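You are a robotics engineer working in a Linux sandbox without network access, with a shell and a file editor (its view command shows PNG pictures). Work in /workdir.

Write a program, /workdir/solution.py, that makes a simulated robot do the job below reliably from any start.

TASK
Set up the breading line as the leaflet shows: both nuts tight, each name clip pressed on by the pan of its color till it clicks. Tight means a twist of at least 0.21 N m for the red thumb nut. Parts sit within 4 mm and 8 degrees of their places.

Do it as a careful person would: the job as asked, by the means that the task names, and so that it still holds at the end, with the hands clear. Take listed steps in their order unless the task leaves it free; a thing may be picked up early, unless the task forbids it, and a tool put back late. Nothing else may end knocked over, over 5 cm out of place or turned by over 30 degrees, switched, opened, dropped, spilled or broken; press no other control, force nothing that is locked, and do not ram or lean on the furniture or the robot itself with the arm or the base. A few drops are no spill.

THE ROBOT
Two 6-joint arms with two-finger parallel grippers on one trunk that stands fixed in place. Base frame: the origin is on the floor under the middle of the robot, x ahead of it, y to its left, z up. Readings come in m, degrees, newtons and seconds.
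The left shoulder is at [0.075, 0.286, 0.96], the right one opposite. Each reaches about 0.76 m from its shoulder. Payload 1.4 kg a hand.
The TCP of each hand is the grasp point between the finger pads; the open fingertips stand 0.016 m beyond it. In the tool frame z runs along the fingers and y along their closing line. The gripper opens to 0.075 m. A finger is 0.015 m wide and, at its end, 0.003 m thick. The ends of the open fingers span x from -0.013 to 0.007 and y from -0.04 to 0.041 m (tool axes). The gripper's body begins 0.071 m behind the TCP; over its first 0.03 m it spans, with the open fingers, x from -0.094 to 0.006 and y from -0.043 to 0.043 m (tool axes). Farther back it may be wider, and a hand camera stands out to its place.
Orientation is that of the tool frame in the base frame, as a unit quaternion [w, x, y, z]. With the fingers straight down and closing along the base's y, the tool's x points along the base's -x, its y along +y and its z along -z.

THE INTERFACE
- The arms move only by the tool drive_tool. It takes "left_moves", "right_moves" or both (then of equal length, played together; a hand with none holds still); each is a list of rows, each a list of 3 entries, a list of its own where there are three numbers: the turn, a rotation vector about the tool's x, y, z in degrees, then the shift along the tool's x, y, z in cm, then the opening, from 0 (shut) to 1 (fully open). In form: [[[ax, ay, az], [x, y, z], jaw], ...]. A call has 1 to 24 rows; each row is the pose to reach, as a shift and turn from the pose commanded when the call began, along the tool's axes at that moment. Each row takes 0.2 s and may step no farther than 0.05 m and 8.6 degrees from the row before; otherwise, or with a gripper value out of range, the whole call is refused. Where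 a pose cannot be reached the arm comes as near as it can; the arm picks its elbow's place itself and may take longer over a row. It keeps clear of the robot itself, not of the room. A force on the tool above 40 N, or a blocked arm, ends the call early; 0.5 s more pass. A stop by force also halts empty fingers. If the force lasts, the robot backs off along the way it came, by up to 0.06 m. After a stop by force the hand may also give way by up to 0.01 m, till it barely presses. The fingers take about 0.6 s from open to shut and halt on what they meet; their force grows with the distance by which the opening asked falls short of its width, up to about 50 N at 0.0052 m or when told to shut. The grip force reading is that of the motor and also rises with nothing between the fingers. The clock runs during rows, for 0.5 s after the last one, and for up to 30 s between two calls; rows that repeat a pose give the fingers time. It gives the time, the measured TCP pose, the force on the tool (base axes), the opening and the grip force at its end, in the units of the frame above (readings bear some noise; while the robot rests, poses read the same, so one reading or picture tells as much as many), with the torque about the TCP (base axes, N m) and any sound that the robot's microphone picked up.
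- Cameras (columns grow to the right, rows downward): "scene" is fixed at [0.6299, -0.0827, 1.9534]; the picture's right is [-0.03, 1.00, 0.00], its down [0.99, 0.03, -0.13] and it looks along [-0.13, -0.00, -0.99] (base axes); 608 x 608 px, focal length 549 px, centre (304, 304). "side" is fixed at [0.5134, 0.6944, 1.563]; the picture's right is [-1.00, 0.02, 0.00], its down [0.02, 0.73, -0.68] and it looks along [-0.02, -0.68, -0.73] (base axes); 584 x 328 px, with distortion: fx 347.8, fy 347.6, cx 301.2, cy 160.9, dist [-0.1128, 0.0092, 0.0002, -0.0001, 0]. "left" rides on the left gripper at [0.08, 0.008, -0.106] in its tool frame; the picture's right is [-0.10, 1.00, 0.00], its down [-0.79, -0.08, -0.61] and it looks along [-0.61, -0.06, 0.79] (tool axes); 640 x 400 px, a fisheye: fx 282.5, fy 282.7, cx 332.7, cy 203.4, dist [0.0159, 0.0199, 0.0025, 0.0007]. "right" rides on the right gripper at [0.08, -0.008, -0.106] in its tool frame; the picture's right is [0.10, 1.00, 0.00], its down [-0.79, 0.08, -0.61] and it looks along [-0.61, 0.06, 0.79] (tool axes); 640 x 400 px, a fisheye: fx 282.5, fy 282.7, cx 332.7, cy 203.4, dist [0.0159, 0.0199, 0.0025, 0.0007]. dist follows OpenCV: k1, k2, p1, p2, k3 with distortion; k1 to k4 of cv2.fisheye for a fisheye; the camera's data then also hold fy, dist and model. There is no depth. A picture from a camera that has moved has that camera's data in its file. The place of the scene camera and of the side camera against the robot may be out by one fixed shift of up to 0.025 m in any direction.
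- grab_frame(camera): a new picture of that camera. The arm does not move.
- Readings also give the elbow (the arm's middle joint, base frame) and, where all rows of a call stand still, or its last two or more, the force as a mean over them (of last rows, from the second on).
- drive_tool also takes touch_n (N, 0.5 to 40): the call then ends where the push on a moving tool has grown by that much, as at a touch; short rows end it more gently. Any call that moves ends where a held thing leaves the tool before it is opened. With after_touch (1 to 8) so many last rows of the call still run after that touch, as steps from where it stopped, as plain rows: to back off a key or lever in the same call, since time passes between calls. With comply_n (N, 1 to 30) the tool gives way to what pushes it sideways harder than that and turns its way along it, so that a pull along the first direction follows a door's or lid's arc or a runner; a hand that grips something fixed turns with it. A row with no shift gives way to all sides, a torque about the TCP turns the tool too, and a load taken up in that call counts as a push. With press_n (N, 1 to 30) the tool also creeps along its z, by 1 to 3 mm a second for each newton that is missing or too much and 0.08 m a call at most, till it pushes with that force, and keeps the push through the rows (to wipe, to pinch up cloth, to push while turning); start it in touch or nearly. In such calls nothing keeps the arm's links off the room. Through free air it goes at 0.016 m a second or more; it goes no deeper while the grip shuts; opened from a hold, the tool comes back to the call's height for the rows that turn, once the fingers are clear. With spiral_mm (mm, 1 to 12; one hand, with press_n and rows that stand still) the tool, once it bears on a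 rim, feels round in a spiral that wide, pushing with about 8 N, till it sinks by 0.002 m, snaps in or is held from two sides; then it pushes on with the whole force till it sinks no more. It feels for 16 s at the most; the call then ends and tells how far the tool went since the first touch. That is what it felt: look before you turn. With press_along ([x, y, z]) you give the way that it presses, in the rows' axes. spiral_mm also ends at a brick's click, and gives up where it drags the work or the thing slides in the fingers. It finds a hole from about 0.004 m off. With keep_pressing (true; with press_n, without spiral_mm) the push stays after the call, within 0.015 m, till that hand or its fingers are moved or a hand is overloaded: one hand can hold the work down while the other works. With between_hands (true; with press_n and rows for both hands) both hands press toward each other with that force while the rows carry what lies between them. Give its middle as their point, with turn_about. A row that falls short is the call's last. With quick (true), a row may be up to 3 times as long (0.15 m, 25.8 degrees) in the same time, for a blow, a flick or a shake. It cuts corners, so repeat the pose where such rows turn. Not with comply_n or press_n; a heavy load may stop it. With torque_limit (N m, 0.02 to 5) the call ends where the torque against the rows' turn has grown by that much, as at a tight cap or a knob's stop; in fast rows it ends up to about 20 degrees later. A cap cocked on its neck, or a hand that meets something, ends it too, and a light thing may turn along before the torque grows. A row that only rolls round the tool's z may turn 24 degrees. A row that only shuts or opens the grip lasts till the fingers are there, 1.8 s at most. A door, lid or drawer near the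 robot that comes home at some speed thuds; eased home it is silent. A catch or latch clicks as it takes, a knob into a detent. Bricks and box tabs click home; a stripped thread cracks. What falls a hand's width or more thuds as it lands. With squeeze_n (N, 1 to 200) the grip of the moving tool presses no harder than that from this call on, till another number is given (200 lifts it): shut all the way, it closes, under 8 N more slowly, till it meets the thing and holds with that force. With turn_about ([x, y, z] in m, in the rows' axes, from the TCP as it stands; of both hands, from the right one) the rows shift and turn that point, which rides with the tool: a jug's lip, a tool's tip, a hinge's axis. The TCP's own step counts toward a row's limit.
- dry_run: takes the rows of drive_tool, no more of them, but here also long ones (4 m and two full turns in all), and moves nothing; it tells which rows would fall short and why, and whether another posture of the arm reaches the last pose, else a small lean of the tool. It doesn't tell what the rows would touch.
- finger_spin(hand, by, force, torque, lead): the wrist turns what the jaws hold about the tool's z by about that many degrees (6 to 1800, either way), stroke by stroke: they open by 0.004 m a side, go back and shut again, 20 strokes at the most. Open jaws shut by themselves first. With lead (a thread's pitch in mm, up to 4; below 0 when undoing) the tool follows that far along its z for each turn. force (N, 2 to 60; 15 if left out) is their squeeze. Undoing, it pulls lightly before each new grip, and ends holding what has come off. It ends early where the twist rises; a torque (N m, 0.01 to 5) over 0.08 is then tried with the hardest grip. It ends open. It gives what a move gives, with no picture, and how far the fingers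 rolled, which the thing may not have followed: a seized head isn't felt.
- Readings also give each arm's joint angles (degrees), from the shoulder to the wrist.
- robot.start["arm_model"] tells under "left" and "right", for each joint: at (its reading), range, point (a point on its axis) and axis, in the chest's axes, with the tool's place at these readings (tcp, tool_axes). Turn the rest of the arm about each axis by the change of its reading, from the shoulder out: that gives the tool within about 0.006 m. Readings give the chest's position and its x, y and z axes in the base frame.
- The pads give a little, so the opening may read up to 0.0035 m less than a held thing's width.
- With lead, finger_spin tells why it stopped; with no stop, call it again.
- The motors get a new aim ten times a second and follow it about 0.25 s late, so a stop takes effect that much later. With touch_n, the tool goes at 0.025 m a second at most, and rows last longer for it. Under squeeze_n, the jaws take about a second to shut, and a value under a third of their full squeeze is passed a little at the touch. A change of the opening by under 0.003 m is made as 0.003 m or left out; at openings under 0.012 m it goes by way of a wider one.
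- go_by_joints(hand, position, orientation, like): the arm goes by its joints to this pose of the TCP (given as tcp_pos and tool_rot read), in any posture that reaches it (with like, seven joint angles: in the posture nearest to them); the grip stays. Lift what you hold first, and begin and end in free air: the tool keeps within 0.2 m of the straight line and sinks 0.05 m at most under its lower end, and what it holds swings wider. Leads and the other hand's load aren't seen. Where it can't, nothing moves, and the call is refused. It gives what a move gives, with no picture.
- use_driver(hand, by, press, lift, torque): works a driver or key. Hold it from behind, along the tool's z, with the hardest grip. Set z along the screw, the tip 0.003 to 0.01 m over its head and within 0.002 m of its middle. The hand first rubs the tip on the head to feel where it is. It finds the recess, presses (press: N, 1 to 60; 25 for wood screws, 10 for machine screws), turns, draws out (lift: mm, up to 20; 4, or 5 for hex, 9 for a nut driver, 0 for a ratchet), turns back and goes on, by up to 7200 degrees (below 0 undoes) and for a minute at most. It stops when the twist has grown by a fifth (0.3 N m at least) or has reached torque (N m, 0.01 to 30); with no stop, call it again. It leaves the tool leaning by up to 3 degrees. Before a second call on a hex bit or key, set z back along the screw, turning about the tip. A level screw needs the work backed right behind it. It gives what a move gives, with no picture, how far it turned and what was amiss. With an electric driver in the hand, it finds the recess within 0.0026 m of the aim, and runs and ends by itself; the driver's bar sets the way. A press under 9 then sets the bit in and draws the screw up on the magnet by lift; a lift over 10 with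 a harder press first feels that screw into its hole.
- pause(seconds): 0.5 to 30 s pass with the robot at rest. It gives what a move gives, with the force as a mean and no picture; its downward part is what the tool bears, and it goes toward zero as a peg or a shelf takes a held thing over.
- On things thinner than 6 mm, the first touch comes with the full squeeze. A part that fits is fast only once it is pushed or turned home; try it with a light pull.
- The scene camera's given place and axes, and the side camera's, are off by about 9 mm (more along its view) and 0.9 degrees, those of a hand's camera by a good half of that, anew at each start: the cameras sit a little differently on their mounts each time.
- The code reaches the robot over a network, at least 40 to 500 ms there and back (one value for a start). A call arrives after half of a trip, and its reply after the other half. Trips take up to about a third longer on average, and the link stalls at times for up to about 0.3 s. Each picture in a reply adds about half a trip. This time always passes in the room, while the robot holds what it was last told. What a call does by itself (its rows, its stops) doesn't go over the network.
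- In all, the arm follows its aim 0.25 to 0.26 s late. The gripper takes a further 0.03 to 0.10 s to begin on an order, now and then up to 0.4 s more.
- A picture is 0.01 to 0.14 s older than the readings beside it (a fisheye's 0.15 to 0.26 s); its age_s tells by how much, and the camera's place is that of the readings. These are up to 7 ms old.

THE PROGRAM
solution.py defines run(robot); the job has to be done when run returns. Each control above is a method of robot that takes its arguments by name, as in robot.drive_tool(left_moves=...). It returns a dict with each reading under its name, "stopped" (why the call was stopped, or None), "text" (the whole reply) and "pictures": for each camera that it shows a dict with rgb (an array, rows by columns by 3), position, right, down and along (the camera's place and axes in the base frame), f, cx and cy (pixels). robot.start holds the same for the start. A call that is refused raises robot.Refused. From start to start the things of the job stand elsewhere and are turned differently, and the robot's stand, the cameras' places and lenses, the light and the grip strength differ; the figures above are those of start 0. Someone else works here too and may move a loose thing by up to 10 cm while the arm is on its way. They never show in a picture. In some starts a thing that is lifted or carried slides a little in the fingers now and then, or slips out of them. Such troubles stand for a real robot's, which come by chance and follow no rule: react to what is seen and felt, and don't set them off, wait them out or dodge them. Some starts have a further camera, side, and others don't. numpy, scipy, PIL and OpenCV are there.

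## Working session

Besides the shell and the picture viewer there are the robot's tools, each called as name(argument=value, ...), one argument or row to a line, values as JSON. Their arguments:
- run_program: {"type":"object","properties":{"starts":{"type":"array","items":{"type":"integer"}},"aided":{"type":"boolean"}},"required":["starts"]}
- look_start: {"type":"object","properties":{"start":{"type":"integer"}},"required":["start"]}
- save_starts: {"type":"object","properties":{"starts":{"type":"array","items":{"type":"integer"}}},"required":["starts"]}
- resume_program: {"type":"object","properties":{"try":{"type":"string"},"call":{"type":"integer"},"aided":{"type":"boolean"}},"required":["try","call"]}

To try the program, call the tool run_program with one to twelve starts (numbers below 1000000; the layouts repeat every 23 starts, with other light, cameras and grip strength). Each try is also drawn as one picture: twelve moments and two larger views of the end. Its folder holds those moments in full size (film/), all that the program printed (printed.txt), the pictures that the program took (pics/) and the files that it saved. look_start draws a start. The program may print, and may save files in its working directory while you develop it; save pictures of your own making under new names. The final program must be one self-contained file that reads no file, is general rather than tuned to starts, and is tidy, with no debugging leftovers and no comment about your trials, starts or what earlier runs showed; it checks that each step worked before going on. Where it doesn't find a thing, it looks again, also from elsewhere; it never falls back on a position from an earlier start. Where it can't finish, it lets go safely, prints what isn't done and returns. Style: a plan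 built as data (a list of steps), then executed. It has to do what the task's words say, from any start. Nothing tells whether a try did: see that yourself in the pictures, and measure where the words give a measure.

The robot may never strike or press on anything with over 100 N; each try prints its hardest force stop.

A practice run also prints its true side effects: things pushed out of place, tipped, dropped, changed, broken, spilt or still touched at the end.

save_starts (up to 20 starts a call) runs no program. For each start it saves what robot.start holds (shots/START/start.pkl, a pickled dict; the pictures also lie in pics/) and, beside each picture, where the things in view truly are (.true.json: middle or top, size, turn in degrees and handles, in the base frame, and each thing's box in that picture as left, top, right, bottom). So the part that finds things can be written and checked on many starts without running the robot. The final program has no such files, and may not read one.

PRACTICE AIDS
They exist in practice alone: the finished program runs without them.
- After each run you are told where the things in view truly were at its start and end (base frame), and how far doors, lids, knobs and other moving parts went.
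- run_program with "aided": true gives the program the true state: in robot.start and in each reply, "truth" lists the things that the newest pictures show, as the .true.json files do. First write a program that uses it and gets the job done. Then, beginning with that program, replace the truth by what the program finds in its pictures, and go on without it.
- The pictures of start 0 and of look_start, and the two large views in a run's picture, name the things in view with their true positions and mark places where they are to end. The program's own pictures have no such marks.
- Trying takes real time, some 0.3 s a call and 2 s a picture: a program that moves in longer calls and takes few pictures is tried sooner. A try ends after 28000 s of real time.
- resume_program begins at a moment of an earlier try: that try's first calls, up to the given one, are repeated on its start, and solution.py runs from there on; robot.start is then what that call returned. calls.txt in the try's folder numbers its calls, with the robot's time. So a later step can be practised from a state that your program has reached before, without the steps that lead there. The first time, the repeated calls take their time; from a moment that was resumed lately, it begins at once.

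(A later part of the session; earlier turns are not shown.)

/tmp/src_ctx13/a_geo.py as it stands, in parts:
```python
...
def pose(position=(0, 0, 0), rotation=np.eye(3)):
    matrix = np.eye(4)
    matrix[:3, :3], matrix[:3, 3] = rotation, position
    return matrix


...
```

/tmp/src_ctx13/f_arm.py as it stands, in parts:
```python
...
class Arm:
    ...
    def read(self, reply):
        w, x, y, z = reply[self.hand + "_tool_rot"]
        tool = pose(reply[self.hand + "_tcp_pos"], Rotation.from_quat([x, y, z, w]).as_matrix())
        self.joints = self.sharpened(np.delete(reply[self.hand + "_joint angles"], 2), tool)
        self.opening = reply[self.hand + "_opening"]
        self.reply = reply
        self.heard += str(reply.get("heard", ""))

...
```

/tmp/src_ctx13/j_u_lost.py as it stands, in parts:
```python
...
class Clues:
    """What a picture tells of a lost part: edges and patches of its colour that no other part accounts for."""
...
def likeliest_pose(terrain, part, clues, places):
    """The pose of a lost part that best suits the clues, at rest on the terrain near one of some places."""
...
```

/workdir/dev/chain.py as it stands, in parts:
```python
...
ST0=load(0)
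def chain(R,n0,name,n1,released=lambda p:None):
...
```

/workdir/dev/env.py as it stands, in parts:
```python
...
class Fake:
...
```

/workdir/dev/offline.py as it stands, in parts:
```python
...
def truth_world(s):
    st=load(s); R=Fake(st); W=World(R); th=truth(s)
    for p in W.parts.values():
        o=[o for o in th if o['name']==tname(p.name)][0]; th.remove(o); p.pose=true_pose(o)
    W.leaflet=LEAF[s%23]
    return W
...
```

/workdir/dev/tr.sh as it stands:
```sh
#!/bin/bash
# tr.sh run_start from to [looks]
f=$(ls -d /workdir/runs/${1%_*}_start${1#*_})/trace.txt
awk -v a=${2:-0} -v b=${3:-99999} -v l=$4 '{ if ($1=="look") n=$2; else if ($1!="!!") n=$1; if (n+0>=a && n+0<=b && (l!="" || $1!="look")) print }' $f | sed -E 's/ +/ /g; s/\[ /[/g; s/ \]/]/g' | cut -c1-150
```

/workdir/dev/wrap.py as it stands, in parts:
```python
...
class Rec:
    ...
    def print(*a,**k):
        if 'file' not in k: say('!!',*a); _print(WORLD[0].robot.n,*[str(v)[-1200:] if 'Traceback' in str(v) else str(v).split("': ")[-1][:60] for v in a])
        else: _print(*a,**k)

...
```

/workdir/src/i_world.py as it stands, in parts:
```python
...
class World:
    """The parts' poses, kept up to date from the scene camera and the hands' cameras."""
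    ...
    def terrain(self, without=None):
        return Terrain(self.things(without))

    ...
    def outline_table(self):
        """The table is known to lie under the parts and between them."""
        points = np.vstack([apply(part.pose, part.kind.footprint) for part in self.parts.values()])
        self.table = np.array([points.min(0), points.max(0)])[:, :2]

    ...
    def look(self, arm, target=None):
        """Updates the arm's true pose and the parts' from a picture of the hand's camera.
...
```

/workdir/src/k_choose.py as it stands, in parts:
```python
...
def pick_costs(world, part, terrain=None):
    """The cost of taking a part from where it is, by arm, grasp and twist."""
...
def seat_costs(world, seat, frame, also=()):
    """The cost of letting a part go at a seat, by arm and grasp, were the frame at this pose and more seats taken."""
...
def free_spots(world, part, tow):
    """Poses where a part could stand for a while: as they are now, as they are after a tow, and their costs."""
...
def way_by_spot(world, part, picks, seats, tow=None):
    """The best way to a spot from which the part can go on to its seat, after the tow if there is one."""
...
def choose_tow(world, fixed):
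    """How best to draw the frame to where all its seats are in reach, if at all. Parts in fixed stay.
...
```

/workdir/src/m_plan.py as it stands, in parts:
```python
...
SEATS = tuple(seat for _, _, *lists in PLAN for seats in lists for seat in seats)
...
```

run_program(
  starts=[299,302,303,306,309,313,316,317,318,319,320,321],
  aided=true,
)

```text
start 299: the program did not end by itself; ended at 2424 s after 830 calls; force stops 0; side effects: none; picture: runs/050_start299/film.png
truly, at the start (base frame, m): breading frame middle [0.622, -0.059, 0.778], turned -85.0 degrees; white breading pan middle [0.551, 0.264, 0.765], turned -4.0 degrees; yellow breading pan middle [0.782, 0.282, 0.765], turned -137.0 degrees; orange breading pan middle [0.418, 0.253, 0.765], turned -3.0 degrees; sifting grid middle [0.714, -0.337, 0.761], turned -74.0 degrees; draining grid middle [0.561, -0.352, 0.761], turned -6.0 degrees; drip bridge middle [0.476, -0.377, 0.755], turned -169.0 degrees; drip bridge middle [0.413, -0.369, 0.755], turned 0.0 degrees; fork cup middle [0.513, -0.584, 0.782], turned -74.0 degrees; splash guard middle [0.443, -0.05, 0.777], turned -90.0 degrees; starch name clip middle [0.38, -0.099, 0.747], turned 79.0 degrees; egg name clip middle [0.383, 0.05, 0.747], turned -111.0 degrees; crumbs name clip middle [0.382, -0.211, 0.747], turned -8.0 degrees; red thumb nut middle [0.399, 0.135, 0.748], turned 85.0 degrees; red thumb nut middle [0.356, -0.321, 0.748], turned 155.0 degrees
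truly, at the end (base frame, m): breading frame middle [0.433, -0.056, 0.778], turned -89.0 degrees; white breading pan middle [0.428, 0.077, 0.776], turned 91.0 degrees; yellow breading pan middle [0.782, 0.282, 0.765], turned -137.0 degrees; orange breading pan middle [0.418, 0.253, 0.765], turned -3.0 degrees; sifting grid middle [0.714, -0.337, 0.761], turned -74.0 degrees; draining grid middle [0.561, -0.352, 0.761], turned -6.0 degrees; drip bridge middle [0.47, -0.324, 0.755], turned -169.0 degrees; drip bridge middle [0.413, -0.369, 0.755], turned 0.0 degrees; fork cup middle [0.513, -0.584, 0.782], turned -74.0 degrees; splash guard middle [0.53, -0.026, 0.835], turned -89.0 degrees; starch name clip middle [0.409, -0.579, 0.747], turned 1.0 degrees; egg name clip middle [0.445, -0.491, 0.747], turned 180.0 degrees; crumbs name clip middle [0.355, -0.401, 0.747], turned -89.0 degrees; red thumb nut middle [0.531, -0.136, 0.812], turned 56.0 degrees; red thumb nut middle [0.527, 0.084, 0.812], turned -147.0 degrees

start 302: the program ran to its end; ended at 3156 s after 1238 calls; force stops 0; side effects: none; picture: runs/050_start302/film.png
truly, at the start (base frame, m): breading frame middle [0.647, -0.106, 0.778], turned -93.0 degrees; white breading pan middle [0.563, 0.227, 0.765], turned -18.0 degrees; yellow breading pan middle [0.753, 0.216, 0.765], turned 104.0 degrees; orange breading pan middle [0.409, 0.272, 0.765], turned -1.0 degrees; sifting grid middle [0.743, -0.432, 0.761], turned -162.0 degrees; draining grid middle [0.621, -0.398, 0.761], turned -9.0 degrees; drip bridge middle [0.48, -0.468, 0.755], turned 160.0 degrees; drip bridge middle [0.38, -0.435, 0.755], turned -2.0 degrees; fork cup middle [0.486, -0.61, 0.782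], turned -152.0 degrees; splash guard middle [0.452, -0.066, 0.777], turned -90.0 degrees; starch name clip middle [0.38, -0.104, 0.747], turned -87.0 degrees; egg name clip middle [0.381, 0.059, 0.747], turned -63.0 degrees; crumbs name clip middle [0.368, -0.191, 0.747], turned 106.0 degrees; red thumb nut middle [0.439, 0.14, 0.748], turned 2.0 degrees; red thumb nut middle [0.442, -0.279, 0.748], turned 83.0 degrees
truly, at the end (base frame, m): breading frame middle [0.448, -0.12, 0.778], turned -90.0 degrees; white breading pan middle [0.446, 0.012, 0.776], turned -90.0 degrees; yellow breading pan middle [0.445, -0.093, 0.776], turned 90.0 degrees; orange breading pan middle [0.445, -0.198, 0.776], turned -90.0 degrees; sifting grid middle [0.448, 0.012, 0.776], turned -90.0 degrees; draining grid middle [0.447, -0.092, 0.776], turned 90.0 degrees; drip bridge middle [0.447, -0.145, 0.805], turned 90.0 degrees; drip bridge middle [0.446, -0.039, 0.805], turned 90.0 degrees; fork cup middle [0.475, -0.28, 0.788], turned -123.0 degrees; splash guard middle [0.546, -0.093, 0.835], turned -90.0 degrees; starch name clip middle [0.349, 0.013, 0.805], turned -90.0 degrees; egg name clip middle [0.348, -0.092, 0.805], turned -90.0 degrees; crumbs name clip middle [0.348, -0.197, 0.805], turned 91.0 degrees; red thumb nut middle [0.545, 0.017, 0.812], turned -122.0 degrees; red thumb nut middle [0.544, -0.203, 0.812], turned 38.0 degrees

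start 303: the program ran to its end; ended at 1328 s after 323 calls; force stops 0; side effects: none; picture: runs/050_start303/film.png
truly, at the start (base frame, m): breading frame middle [0.593, 0.051, 0.778], turned -90.0 degrees; white breading pan middle [0.581, 0.39, 0.765], turned -150.0 degrees; yellow breading pan middle [0.788, 0.357, 0.765], turned 176.0 degrees; orange breading pan middle [0.4, 0.382, 0.765], turned 0.0 degrees; sifting grid middle [0.721, -0.211, 0.761], turned 87.0 degrees; draining grid middle [0.561, -0.261, 0.761], turned 14.0 degrees; drip bridge middle [0.726, -0.36, 0.755], turned -126.0 degrees; drip bridge middle [0.547, -0.422, 0.755], turned 16.0 degrees; fork cup middle [0.439, -0.318, 0.782], turned 68.0 degrees; splash guard middle [0.444, 0.05, 0.777], turned -90.0 degrees; starch name clip middle [0.386, 0.104, 0.747], turned 130.0 degrees; egg name clip middle [0.382, 0.178, 0.747], turned 119.0 degrees; crumbs name clip middle [0.374, -0.053, 0.747], turned -128.0 degrees; red thumb nut middle [0.402, 0.256, 0.748], turned -129.0 degrees; red thumb nut middle [0.472, -0.257, 0.748], turned -95.0 degrees
truly, at the end (base frame, m): breading frame middle [0.45, 0.058, 0.778], turned -88.0 degrees; white breading pan middle [0.581, 0.395, 0.765], turned -151.0 degrees; yellow breading pan middle [0.788, 0.357, 0.765], turned 176.0 degrees; orange breading pan middle [0.4, 0.382, 0.765], turned 0.0 degrees; sifting grid middle [0.721, -0.211, 0.761], turned 87.0 degrees; draining grid middle [0.561, -0.261, 0.761], turned 14.0 degrees; drip bridge middle [0.726, -0.36, 0.755], turned -126.0 degrees; drip bridge middle [0.547, -0.422, 0.755], turned 16.0 degrees; fork cup middle [0.439, -0.318, 0.782], turned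 68.0 degrees; splash guard middle [0.597, 0.273, 0.777], turned 2.0 degrees; starch name clip middle [0.389, -0.426, 0.747], turned 120.0 degrees; egg name clip middle [0.372, -0.226, 0.747], turned 117.0 degrees; crumbs name clip middle [0.44, -0.193, 0.747], turned 179.0 degrees; red thumb nut middle [0.496, 0.317, 0.748], turned -122.0 degrees; red thumb nut middle [0.472, -0.257, 0.748], turned -95.0 degrees
186 the guard is not where it was expected
204 the guard is nowhere to be seen
222 the guard is nowhere to be seen
246 the guard is nowhere to be seen
264 the guard is nowhere to be seen
282 the guard is nowhere to be seen
300 the guard is nowhere to be seen
318 the guard is nowhere to be seen
323 NOT DONE set the splash guard on its studs

start 306: the program ran to its end; ended at 3160 s after 1241 calls; force stops 1, the hardest at 46 N; side effects: none; picture: runs/050_start306/film.png
truly, at the start (base frame, m): breading frame middle [0.606, -0.003, 0.778], turned -90.0 degrees; white breading pan middle [0.58, 0.37, 0.765], turned 25.0 degrees; yellow breading pan middle [0.789, 0.279, 0.765], turned 101.0 degrees; orange breading pan middle [0.418, 0.295, 0.765], turned -8.0 degrees; sifting grid middle [0.721, -0.324, 0.761], turned 143.0 degrees; draining grid middle [0.59, -0.322, 0.761], turned 3.0 degrees; drip bridge middle [0.549, -0.501, 0.755], turned 170.0 degrees; drip bridge middle [0.384, -0.323, 0.755], turned 155.0 degrees; fork cup middle [0.474, -0.325, 0.782], turned -48.0 degrees; splash guard middle [0.452, 0.012, 0.777], turned -91.0 degrees; starch name clip middle [0.383, -0.015, 0.747], turned -58.0 degrees; egg name clip middle [0.383, 0.057, 0.747], turned -152.0 degrees; crumbs name clip middle [0.387, -0.177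, 0.747], turned -116.0 degrees; red thumb nut middle [0.393, 0.145, 0.748], turned 2.0 degrees; red thumb nut middle [0.454, -0.227, 0.748], turned 22.0 degrees
truly, at the end (base frame, m): breading frame middle [0.439, -0.024, 0.778], turned -90.0 degrees; white breading pan middle [0.436, 0.109, 0.776], turned 90.0 degrees; yellow breading pan middle [0.436, 0.003, 0.776], turned 90.0 degrees; orange breading pan middle [0.437, -0.102, 0.776], turned -90.0 degrees; sifting grid middle [0.437, 0.108, 0.776], turned -90.0 degrees; draining grid middle [0.437, 0.005, 0.776], turned 90.0 degrees; drip bridge middle [0.436, 0.056, 0.805], turned -90.0 degrees; drip bridge middle [0.437, -0.049, 0.805], turned 90.0 degrees; fork cup middle [0.468, -0.184, 0.788], turned 116.0 degrees; splash guard middle [0.537, 0.004, 0.835], turned -90.0 degrees; starch name clip middle [0.339, 0.108, 0.805], turned -90.0 degrees; egg name clip middle [0.339, 0.003, 0.805], turned -90.0 degrees; crumbs name clip middle [0.339, -0.102, 0.805], turned -89.0 degrees; red thumb nut middle [0.535, 0.114, 0.812], turned -36.0 degrees; red thumb nut middle [0.535, -0.106, 0.812], turned 11.0 degrees
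362 the left arm was stopped: stopped in row 8 (left hand): the

start 309: the program ran to its end; ended at 2737 s after 1137 calls; force stops 0; side effects: none; picture: runs/050_start309/film.png
truly, at the start (base frame, m): breading frame middle [0.646, -0.106, 0.778], turned 81.0 degrees; white breading pan middle [0.555, 0.244, 0.765], turned -11.0 degrees; yellow breading pan middle [0.758, 0.245, 0.765], turned 62.0 degrees; orange breading pan middle [0.411, 0.248, 0.765], turned 6.0 degrees; sifting grid middle [0.663, -0.406, 0.761], turned 120.0 degrees; draining grid middle [0.694, -0.583, 0.761], turned 79.0 degrees; drip bridge middle [0.507, -0.596, 0.755], turned 26.0 degrees; drip bridge middle [0.41, -0.403, 0.755], turned -30.0 degrees; fork cup middle [0.514, -0.388, 0.782], turned -125.0 degrees; splash guard middle [0.453, -0.116, 0.777], turned -87.0 degrees; starch name clip middle [0.374, -0.048, 0.747], turned -153.0 degrees; egg name clip middle [0.386, 0.032, 0.747], turned 30.0 degrees; crumbs name clip middle [0.382, -0.185, 0.747], turned -64.0 degrees; red thumb nut middle [0.423, 0.091, 0.748], turned -40.0 degrees; red thumb nut middle [0.392, -0.248, 0.748], turned 117.0 degrees
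truly, at the end (base frame, m): breading frame middle [0.454, -0.135, 0.778], turned 92.0 degrees; white breading pan middle [0.459, -0.268, 0.776], turned -89.0 degrees; yellow breading pan middle [0.457, -0.163, 0.776], turned 92.0 degrees; orange breading pan middle [0.453, -0.058, 0.776], turned 92.0 degrees; sifting grid middle [0.459, -0.268, 0.776], turned -89.0 degrees; draining grid middle [0.456, -0.163, 0.776], turned -88.0 degrees; drip bridge middle [0.456, -0.111, 0.805], turned 92.0 degrees; drip bridge middle [0.458, -0.216, 0.805], turned -88.0 degrees; fork cup middle [0.421, 0.022, 0.788], turned -34.0 degrees; splash guard middle [0.358, -0.165, 0.835], turned 91.0 degrees; starch name clip middle [0.557, -0.265, 0.805], turned -88.0 degrees; egg name clip middle [0.555, -0.16, 0.805], turned 91.0 degrees; crumbs name clip middle [0.552, -0.055, 0.805], turned 92.0 degrees; red thumb nut middle [0.356, -0.055, 0.812], turned -159.0 degrees; red thumb nut middle [0.362, -0.275, 0.812], turned 89.0 degrees

start 313: the program ran to its end; ended at 3324 s after 1303 calls; force stops 0; side effects: none; picture: runs/050_start313/film.png
truly, at the start (base frame, m): breading frame middle [0.659, 0.067, 0.778], turned -89.0 degrees; white breading pan middle [0.526, 0.384, 0.765], turned -1.0 degrees; yellow breading pan middle [0.691, 0.444, 0.765], turned 136.0 degrees; orange breading pan middle [0.378, 0.371, 0.765], turned -19.0 degrees; sifting grid middle [0.686, -0.243, 0.761], turned 106.0 degrees; draining grid middle [0.477, -0.219, 0.761], turned -14.0 degrees; drip bridge middle [0.485, -0.494, 0.755], turned 85.0 degrees; drip bridge middle [0.364, -0.281, 0.755], turned -180.0 degrees; fork cup middle [0.548, -0.371,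 0.782], turned 174.0 degrees; splash guard middle [0.479, 0.032, 0.777], turned -84.0 degrees; starch name clip middle [0.387, 0.091, 0.747], turned -74.0 degrees; egg name clip middle [0.328, 0.131, 0.747], turned -96.0 degrees; crumbs name clip middle [0.385, 0.019, 0.747], turned 168.0 degrees; red thumb nut middle [0.396, 0.245, 0.748], turned -76.0 degrees; red thumb nut middle [0.321, -0.071, 0.748], turned -38.0 degrees
truly, at the end (base frame, m): breading frame middle [0.401, 0.065, 0.778], turned -90.0 degrees; white breading pan middle [0.4, 0.198, 0.776], turned -91.0 degrees; yellow breading pan middle [0.398, 0.093, 0.776], turned 89.0 degrees; orange breading pan middle [0.398, -0.011, 0.776], turned -90.0 degrees; sifting grid middle [0.402, 0.198, 0.776], turned 90.0 degrees; draining grid middle [0.4, 0.092, 0.776], turned -91.0 degrees; drip bridge middle [0.4, 0.041, 0.805], turned 90.0 degrees; drip bridge middle [0.399, 0.145, 0.805], turned -91.0 degrees; fork cup middle [0.428, -0.095, 0.788], turned -141.0 degrees; splash guard middle [0.498, 0.092, 0.835], turned -90.0 degrees; starch name clip middle [0.302, 0.199, 0.805], turned -91.0 degrees; egg name clip middle [0.301, 0.094, 0.805], turned -90.0 degrees; crumbs name clip middle [0.301, -0.011, 0.805], turned -91.0 degrees; red thumb nut middle [0.498, 0.202, 0.812], turned -6.0 degrees; red thumb nut middle [0.496, -0.018, 0.812], turned -99.0 degrees
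238 the guard is not where it was expected

start 316: the program did not end by itself; ended at 2725 s after 1026 calls; force stops 0; side effects: none; picture: runs/050_start316/film.png
truly, at the start (base frame, m): breading frame middle [0.618, 0.164, 0.778], turned -94.0 degrees; white breading pan middle [0.535, 0.501, 0.765], turned 3.0 degrees; yellow breading pan middle [0.72, 0.497, 0.765], turned -13.0 degrees; orange breading pan middle [0.371, 0.449, 0.765], turned 14.0 degrees; sifting grid middle [0.716, -0.121, 0.761], turned 71.0 degrees; draining grid middle [0.583, -0.198, 0.761], turned -167.0 degrees; drip bridge middle [0.448, -0.168, 0.755], turned -3.0 degrees; drip bridge middle [0.327, -0.184, 0.755], turned -7.0 degrees; fork cup middle [0.417, -0.284, 0.782], turned -74.0 degrees; splash guard middle [0.383, 0.195, 0.777], turned -86.0 degrees; starch name clip middle [0.325, 0.118, 0.747], turned -75.0 degrees; egg name clip middle [0.312, 0.211, 0.747], turned -3.0 degrees; crumbs name clip middle [0.454, 0.06, 0.747], turned -66.0 degrees; red thumb nut middle [0.443, 0.297, 0.748], turned 81.0 degrees; red thumb nut middle [0.376, -0.051, 0.748], turned -138.0 degrees
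truly, at the end (base frame, m): breading frame middle [0.395, 0.132, 0.778], turned -90.0 degrees; white breading pan middle [0.392, 0.265, 0.776], turned -89.0 degrees; yellow breading pan middle [0.72, 0.497, 0.765], turned -13.0 degrees; orange breading pan middle [0.393, 0.055, 0.776], turned -90.0 degrees; sifting grid middle [0.716, -0.121, 0.761], turned 71.0 degrees; draining grid middle [0.583, -0.198, 0.761], turned -167.0 degrees; drip bridge middle [0.448, -0.168, 0.755], turned -3.0 degrees; drip bridge middle [0.327, -0.184, 0.755], turned -7.0 degrees; fork cup middle [0.417, -0.284, 0.782], turned -74.0 degrees; splash guard middle [0.493, 0.161, 0.835], turned -90.0 degrees; starch name clip middle [0.296, -0.109, 0.747], turned -91.0 degrees; egg name clip middle [0.428, 0.571, 0.747], turned 0.0 degrees; crumbs name clip middle [0.514, -0.27, 0.747], turned 120.0 degrees; red thumb nut middle [0.49, 0.27, 0.812], turned 60.0 degrees; red thumb nut middle [0.492, 0.05, 0.812], turned 177.0 degrees
91 the crumbs clip is not where it was expected

start 317: the program ran to its end; ended at 2890 s after 1168 calls; force stops 0; side effects: none; picture: runs/050_start317/film.png
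truly, at the start (base frame, m): breading frame middle [0.617, 0.142, 0.778], turned -95.0 degrees; white breading pan middle [0.531, 0.464, 0.765], turned -4.0 degrees; yellow breading pan middle [0.735, 0.479, 0.765], turned 52.0 degrees; orange breading pan middle [0.385, 0.501, 0.765], turned -9.0 degrees; sifting grid middle [0.673, -0.145, 0.761], turned -5.0 degrees; draining grid middle [0.48, -0.146, 0.761], turned 120.0 degrees; drip bridge middle [0.608, -0.394, 0.755], turned 159.0 degrees; drip bridge middle [0.354, -0.153, 0.755], turned 153.0 degrees; fork cup middle [0.401, -0.336, 0.782], turned 36.0 degrees; splash guard middle [0.429, 0.216, 0.777], turned 90.0 degrees; starch name clip middle [0.383, 0.099, 0.747], turned -85.0 degrees; egg name clip middle [0.351, 0.234, 0.747], turned 158.0 degrees; crumbs name clip middle [0.398, -0.03, 0.747], turned 69.0 degrees; red thumb nut middle [0.342, 0.383, 0.748], turned -109.0 degrees; red thumb nut middle [0.334, 0.059, 0.748], turned 153.0 degrees
truly, at the end (base frame, m): breading frame middle [0.419, 0.15, 0.778], turned -91.0 degrees; white breading pan middle [0.421, 0.283, 0.776], turned -91.0 degrees; yellow breading pan middle [0.418, 0.178, 0.776], turned -91.0 degrees; orange breading pan middle [0.416, 0.072, 0.776], turned -91.0 degrees; sifting grid middle [0.422, 0.283, 0.776], turned 89.0 degrees; draining grid middle [0.418, 0.177, 0.776], turned -91.0 degrees; drip bridge middle [0.419, 0.23, 0.805], turned -91.0 degrees; drip bridge middle [0.417, 0.125, 0.805], turned -91.0 degrees; fork cup middle [0.444, -0.011, 0.788], turned 139.0 degrees; splash guard middle [0.518, 0.175, 0.835], turned -91.0 degrees; starch name clip middle [0.323, 0.284, 0.805], turned 88.0 degrees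; egg name clip middle [0.321, 0.179, 0.805], turned 88.0 degrees; crumbs name clip middle [0.318, 0.074, 0.805], turned 89.0 degrees; red thumb nut middle [0.519, 0.286, 0.812], turned -128.0 degrees; red thumb nut middle [0.514, 0.066, 0.812], turned 130.0 degrees
74 the crumbs clip is not where it was expected

start 318: the program ran to its end; ended at 4643 s after 1802 calls; force stops 0; side effects: none; picture: runs/050_start318/film.png
truly, at the start (base frame, m): breading frame middle [0.573, 0.119, 0.778], turned 100.0 degrees; white breading pan middle [0.448, 0.442, 0.765], turned 7.0 degrees; yellow breading pan middle [0.699, 0.451, 0.765], turned -94.0 degrees; orange breading pan middle [0.316, 0.442, 0.765], turned -5.0 degrees; sifting grid middle [0.576, -0.238, 0.761], turned 90.0 degrees; draining grid middle [0.429, -0.241, 0.761], turned -73.0 degrees; drip bridge middle [0.456, -0.341, 0.755], turned 105.0 degrees; drip bridge middle [0.283, -0.193, 0.755], turned -11.0 degrees; fork cup middle [0.65, -0.163, 0.782], turned -19.0 degrees; splash guard middle [0.33, 0.179, 0.777], turned -90.0 degrees; starch name clip middle [0.285, 0.083, 0.747], turned -90.0 degrees; egg name clip middle [0.267, 0.272, 0.747], turned 71.0 degrees; crumbs name clip middle [0.381, -0.053, 0.747], turned 94.0 degrees; red thumb nut middle [0.387, 0.308, 0.748], turned 147.0 degrees; red thumb nut middle [0.41, -0.153, 0.748], turned 71.0 degrees
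truly, at the end (base frame, m): breading frame middle [0.404, 0.127, 0.778], turned 84.0 degrees; white breading pan middle [0.392, -0.006, 0.776], turned -96.0 degrees; yellow breading pan middle [0.402, 0.099, 0.776], turned -96.0 degrees; orange breading pan middle [0.413, 0.204, 0.776], turned -96.0 degrees; sifting grid middle [0.393, -0.005, 0.776], turned 84.0 degrees; draining grid middle [0.403, 0.099, 0.776], turned 84.0 degrees; drip bridge middle [0.398, 0.047, 0.805], turned 84.0 degrees; drip bridge middle [0.408, 0.151, 0.805], turned 84.0 degrees; fork cup middle [0.392, 0.288, 0.788], turned 166.0 degrees; splash guard middle [0.304, 0.109, 0.835], turned 84.0 degrees; starch name clip middle [0.49, -0.015, 0.805], turned -97.0 degrees; egg name clip middle [0.501, 0.09, 0.805], turned -96.0 degrees; crumbs name clip middle [0.511, 0.194, 0.805], turned 84.0 degrees; red thumb nut middle [0.316, 0.218, 0.812], turned 10.0 degrees; red thumb nut middle [0.295, -0.001, 0.812], turned 57.0 degrees
382 the guard does not go onto its seat
393 the guard is not where it was expected
695 the guard does not go onto its seat
727 the guard is not where it was expected
1061 the left arm was stopped: stopped in row 2 (left hand): the

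start 319: the program ran to its end; ended at 3907 s after 1395 calls; force stops 0; side effects: none; picture: runs/050_start319/film.png
truly, at the start (base frame, m): breading frame middle [0.696, 0.044, 0.778], turned -88.0 degrees; white breading pan middle [0.591, 0.395, 0.765], turned -1.0 degrees; yellow breading pan middle [0.779, 0.38, 0.765], turned 120.0 degrees; orange breading pan middle [0.451, 0.381, 0.765], turned 1.0 degrees; sifting grid middle [0.759, -0.269, 0.761], turned -41.0 degrees; draining grid middle [0.596, -0.251, 0.761], turned -2.0 degrees; drip bridge middle [0.498, -0.164, 0.755], turned -6.0 degrees; drip bridge middle [0.55, -0.412, 0.755], turned 29.0 degrees; fork cup middle [0.446, -0.268, 0.782], turned 97.0 degrees; splash guard middle [0.512, 0.105, 0.777], turned -87.0 degrees; starch name clip middle [0.426, 0.067, 0.747], turned -7.0 degrees; egg name clip middle [0.417, 0.139, 0.747], turned -85.0 degrees; crumbs name clip middle [0.425, -0.033, 0.747], turned -104.0 degrees; red thumb nut middle [0.432, 0.225, 0.748], turned -88.0 degrees; red thumb nut middle [0.434, -0.133, 0.748], turned 71.0 degrees
truly, at the end (base frame, m): breading frame middle [0.5, 0.058, 0.778], turned -91.0 degrees; white breading pan middle [0.5, 0.191, 0.776], turned -91.0 degrees; yellow breading pan middle [0.499, 0.085, 0.776], turned 89.0 degrees; orange breading pan middle [0.498, -0.019, 0.776], turned -90.0 degrees; sifting grid middle [0.501, 0.192, 0.776], turned 90.0 degrees; draining grid middle [0.5, 0.084, 0.776], turned 90.0 degrees; drip bridge middle [0.498, 0.033, 0.805], turned -90.0 degrees; drip bridge middle [0.498, 0.139, 0.805], turned 90.0 degrees; fork cup middle [0.526, -0.103, 0.788], turned 158.0 degrees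; splash guard middle [0.598, 0.085, 0.835], turned -91.0 degrees; starch name clip middle [0.402, 0.192, 0.805], turned 89.0 degrees; egg name clip middle [0.401, 0.087, 0.805], turned -91.0 degrees; crumbs name clip middle [0.4, -0.018, 0.805], turned -90.0 degrees; red thumb nut middle [0.596, -0.026, 0.812], turned 166.0 degrees; red thumb nut middle [0.598, 0.194, 0.812], turned -3.0 degrees
952 the orange pan is not where it was expected
1200 the bridge 1 cannot be put down the way it is held

start 320: the program ran to its end; ended at 4137 s after 1478 calls; force stops 0; side effects: none; picture: runs/050_start320/film.png
truly, at the start (base frame, m): breading frame middle [0.571, 0.168, 0.778], turned -91.0 degrees; white breading pan middle [0.464, 0.555, 0.765], turned 10.0 degrees; yellow breading pan middle [0.638, 0.485, 0.765], turned -68.0 degrees; orange breading pan middle [0.324, 0.551, 0.765], turned -4.0 degrees; sifting grid middle [0.664, -0.127, 0.761], turned 148.0 degrees; draining grid middle [0.463, -0.118, 0.761], turned 158.0 degrees; drip bridge middle [0.536, -0.301, 0.755], turned -83.0 degrees; drip bridge middle [0.294, -0.069, 0.755], turned -172.0 degrees; fork cup middle [0.453, -0.235, 0.782], turned 120.0 degrees; splash guard middle [0.363, 0.183, 0.777], turned -91.0 degrees; starch name clip middle [0.271, 0.207, 0.747], turned 174.0 degrees; egg name clip middle [0.27, 0.286, 0.747], turned 91.0 degrees; crumbs name clip middle [0.275, 0.147, 0.747], turned 106.0 degrees; red thumb nut middle [0.321, 0.404, 0.748], turned -36.0 degrees; red thumb nut middle [0.302, 0.074, 0.748], turned 37.0 degrees
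truly, at the end (base frame, m): breading frame middle [0.382, 0.03, 0.778], turned -85.0 degrees; white breading pan middle [0.368, 0.162, 0.776], turned -85.0 degrees; yellow breading pan middle [0.378, 0.058, 0.776], turned -85.0 degrees; orange breading pan middle [0.387, -0.048, 0.776], turned -85.0 degrees; sifting grid middle [0.37, 0.162, 0.776], turned 95.0 degrees; draining grid middle [0.376, 0.059, 0.776], turned 97.0 degrees; drip bridge middle [0.372, 0.11, 0.805], turned -85.0 degrees; drip bridge middle [0.382, 0.004, 0.805], turned 95.0 degrees; fork cup middle [0.363, -0.303, 0.76], turned -160.0 degrees; splash guard middle [0.476, 0.066, 0.835], turned -85.0 degrees; starch name clip middle [0.27, 0.152, 0.805], turned -85.0 degrees; egg name clip middle [0.28, 0.048, 0.805], turned -84.0 degrees; crumbs name clip middle [0.29, -0.057, 0.805], turned 95.0 degrees; red thumb nut middle [0.485, -0.044, 0.812], turned 167.0 degrees; red thumb nut middle [0.465, 0.175, 0.812], turned -15.0 degrees
35 something is in the way of the right hand
58 something is in the way of the right hand
92 something is in the way of the right hand
124 something is in the way of the right hand
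160 something is in the way of the right hand
1136 the draining grid is not where it was expected
1361 the cup is not where it was expected
1378 the cup is nowhere to be seen
1394 the cup is nowhere to be seen
1410 the cup is nowhere to be seen
1426 the cup is nowhere to be seen
1442 the cup is nowhere to be seen
1458 the cup is nowhere to be seen
1474 the cup is nowhere to be seen
1478 NOT DONE stand the fork cup in its hole

start 321: the program ran to its end; ended at 3144 s after 1281 calls; force stops 1, the hardest at 75 N; side effects: none; picture: runs/050_start321/film.png
truly, at the start (base frame, m): breading frame middle [0.686, 0.014, 0.778], turned -104.0 degrees; white breading pan middle [0.615, 0.33, 0.765], turned -4.0 degrees; yellow breading pan middle [0.806, 0.342, 0.765], turned 146.0 degrees; orange breading pan middle [0.469, 0.466, 0.765], turned -180.0 degrees; sifting grid middle [0.686, -0.394, 0.761], turned -81.0 degrees; draining grid middle [0.739, -0.267, 0.761], turned 106.0 degrees; drip bridge middle [0.576, -0.259, 0.755], turned -77.0 degrees; drip bridge middle [0.464, -0.318, 0.755], turned 6.0 degrees; fork cup middle [0.541, -0.468, 0.782], turned 77.0 degrees; splash guard middle [0.488, 0.044, 0.777], turned -91.0 degrees; starch name clip middle [0.416, 0.056, 0.747], turned -101.0 degrees; egg name clip middle [0.414, 0.126, 0.747], turned -90.0 degrees; crumbs name clip middle [0.416, -0.073, 0.747], turned -138.0 degrees; red thumb nut middle [0.471, 0.237, 0.748], turned -91.0 degrees; red thumb nut middle [0.486, -0.17, 0.748], turned 58.0 degrees
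truly, at the end (base frame, m): breading frame middle [0.481, -0.047, 0.778], turned -90.0 degrees; white breading pan middle [0.48, 0.085, 0.776], turned -90.0 degrees; yellow breading pan middle [0.479, -0.019, 0.776], turned 90.0 degrees; orange breading pan middle [0.479, -0.125, 0.776], turned 90.0 degrees; sifting grid middle [0.481, 0.087, 0.776], turned -90.0 degrees; draining grid middle [0.481, -0.02, 0.776], turned 90.0 degrees; drip bridge middle [0.481, -0.072, 0.805], turned -90.0 degrees; drip bridge middle [0.48, 0.033, 0.805], turned 90.0 degrees; fork cup middle [0.509, -0.208, 0.788], turned 106.0 degrees; splash guard middle [0.579, -0.02, 0.835], turned -90.0 degrees; starch name clip middle [0.383, 0.086, 0.805], turned -90.0 degrees; egg name clip middle [0.382, -0.019, 0.805], turned -90.0 degrees; crumbs name clip middle [0.382, -0.124, 0.805], turned -90.0 degrees; red thumb nut middle [0.579, 0.09, 0.812], turned -134.0 degrees; red thumb nut middle [0.578, -0.13, 0.812], turned 48.0 degrees
999 the right arm was stopped: stopped in row 9 (right hand): th
```

```bash
cd /workdir; free -m | head -2; for s in 299 316; do ls -la runs/050_start$s | awk '{print $5,$6,$7,$8,$9}' | tr '\n' ';'; echo; tail -3 runs/050_start$s/calls.txt; cat runs/050_start$s/printed.txt | tail -5; dev/tr.sh 050_$s 0 9999 | tail -5; done; ls -la --time-style=full-iso runs/050_*/trace.txt | awk '{print $7,$9}'
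```

```text
               total        used        free      shared  buff/cache   available
Mem:            3984         386        3176          13         674        3597
    ;4096 Jan 2 00:07 .;4096 Jan 1 23:07 ..;19415 Jan 1 1970 calls.txt;4096 Jan 2 00:07 film;1148449 Jan 1 1970 film.png;4096 Jan 2 00:06 fit;12288 Jan 2 00:06 pics;0 Jan 1 23:06 printed.txt;122333 Jan 1 23:06 solution.py;22590 Jan 2 00:06 trace.txt;
828 2421.1 s drive_tool
829 2423.4 s drive_tool
830 2423.8 s grab_frame
 807 2362s move white pan left p10 h2 t0 cost 0.7 seat
 816 2389s pick -> open 8.4 off [0.1 -0.6 0.3 0.2 -3.3 -0.3] 0.78/291
 823 2409s close_in -> white pan (-105.3 1.1 z60.0 yaw179.8 tilt0.7) 0.73/312 TRUE(-106 -0 z58 yaw-180 tilt2)
 826 2416s let_go white pan (-105.4 -0.5 z20.1 yaw-179.9 tilt0.1) 0.76/291 TRUE(-106 -2 z19 yaw-180 tilt2)
 830 2423s let_go -> white pan (-105.6 -0.2 z11.0 yaw179.8 tilt0.6) 0.71/338 TRUE(-106 -1 z11 yaw-180 tilt0)
    ;4096 Jan 2 00:15 .;4096 Jan 1 23:07 ..;24114 Jan 1 1970 calls.txt;4096 Jan 2 00:15 film;1094035 Jan 1 1970 film.png;4096 Jan 2 00:14 fit;12288 Jan 2 00:14 pics;48 Jan 1 23:14 printed.txt;122333 Jan 1 23:06 solution.py;27755 Jan 2 00:14 trace.txt;
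1024 2723.2 s drive_tool
1025 2725.3 s drive_tool
1026 2725.3 s grab_frame
91 the crumbs clip is not where it was expected
1001 2674s move white pan left p10 h2 t0 cost 0.7 seat
1012 2698s pick -> open 8.4 off [-0.8 0.2 1.3 0.1 -4.5 0.2] 0.91/244
1019 2713s close_in -> white pan (-105.2 2.6 z63.1 yaw0.0 tilt0.2) 0.88/244 TRUE(-106 1 z62 yaw0 tilt0)
1022 2719s let_go white pan (-104.6 -0.0 z20.5 yaw0.0 tilt0.0) 0.88/244 TRUE(-106 -2 z20 yaw0 tilt0)
1026 2725s let_go -> white pan (-104.8 -0.0 z11.0 yaw0.2 tilt0.2) 0.85/302 TRUE(-106 -2 z11 yaw1 tilt0)
00:06:02.076040983 runs/050_start299/trace.txt
00:24:06.432086719 runs/050_start302/trace.txt
23:41:17.543978368 runs/050_start303/trace.txt
00:23:07.548084236 runs/050_start306/trace.txt
00:16:03.160066336 runs/050_start309/trace.txt
00:30:13.628102207 runs/050_start313/trace.txt
00:14:35.068062620 runs/050_start316/trace.txt
00:19:49.172075868 runs/050_start317/trace.txt
00:58:03.004172618 runs/050_start318/trace.txt
00:39:14.308125012 runs/050_start319/trace.txt
00:51:04.844154981 runs/050_start320/trace.txt
00:27:52.004096233 runs/050_start321/trace.txt
```

```bash
cd /workdir; export OMP_NUM_THREADS=1 OPENBLAS_NUM_THREADS=1; cat > dev/t_mem.py <<'E'
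import resource,tracemalloc
exec(open('/workdir/dev/chain.py').read().split("if __name__")[0])
rss=lambda:resource.getrusage(0).ru_maxrss//1024
print('import',rss())
def peak(name,f):
    tracemalloc.start(); t=time.time(); r=f(); print(name,tracemalloc.get_traced_memory()[1]>>20,'MB %.1fs'%(time.time()-t)); tracemalloc.stop(); return r
W=truth_world(0); W.outline_table(); p=W.parts['yellow pan']; g=W.parts['guard']
peak('terrain',W.terrain); peak('spots',lambda:free_spots(W,p,None)); peak('spots guard',lambda:free_spots(W,g,None))
pk=peak('pick',lambda:pick_costs(W,p)); sc=peak('seat',lambda:seat_costs(W,SEATS[4],W.frame.pose@pose((0,-.18,0))))
print(peak('byspot',lambda:way_by_spot(W,p,pk,sc))[0])
peak('seat_tools',seat_tools); print(peak('tow',lambda:choose_tow(W,[]))[1:3])
R=Fake(ST0); W=World(R); R.next={'pictures':{'scene':ST0['pictures']['scene']}}; peak('survey',W.survey)
pic=ST0['pictures']['left']; R.next={'pictures':{'left':pic}}; fit=peak('look',lambda:W.look(W.arms[0],W.frame))
p=W.parts['white pan']; p.lost_at=p.pose; c=[Clues(fit,p)]; T=W.terrain(p); peak('likeliest',lambda:likeliest_pose(T,p,c,[(p.pose[:3,3],.02)]*2))
print(rss())
E
python dev/t_mem.py
```

```text
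import 148
terrain 139 MB 0.1s
spots 275 MB 0.5s
spots guard 551 MB 0.9s
pick 139 MB 0.1s
seat 139 MB 0.2s
byspot 275 MB 1.8s
20.20756488457389
seat_tools 209 MB 1.9s
tow 410 MB 16.3s
(np.int64(117), array([-0.19,  0.  ,  0.  ]))
survey 196 MB 17.2s
look 45 MB 2.2s
likeliest 42 MB 2.2s
690
```

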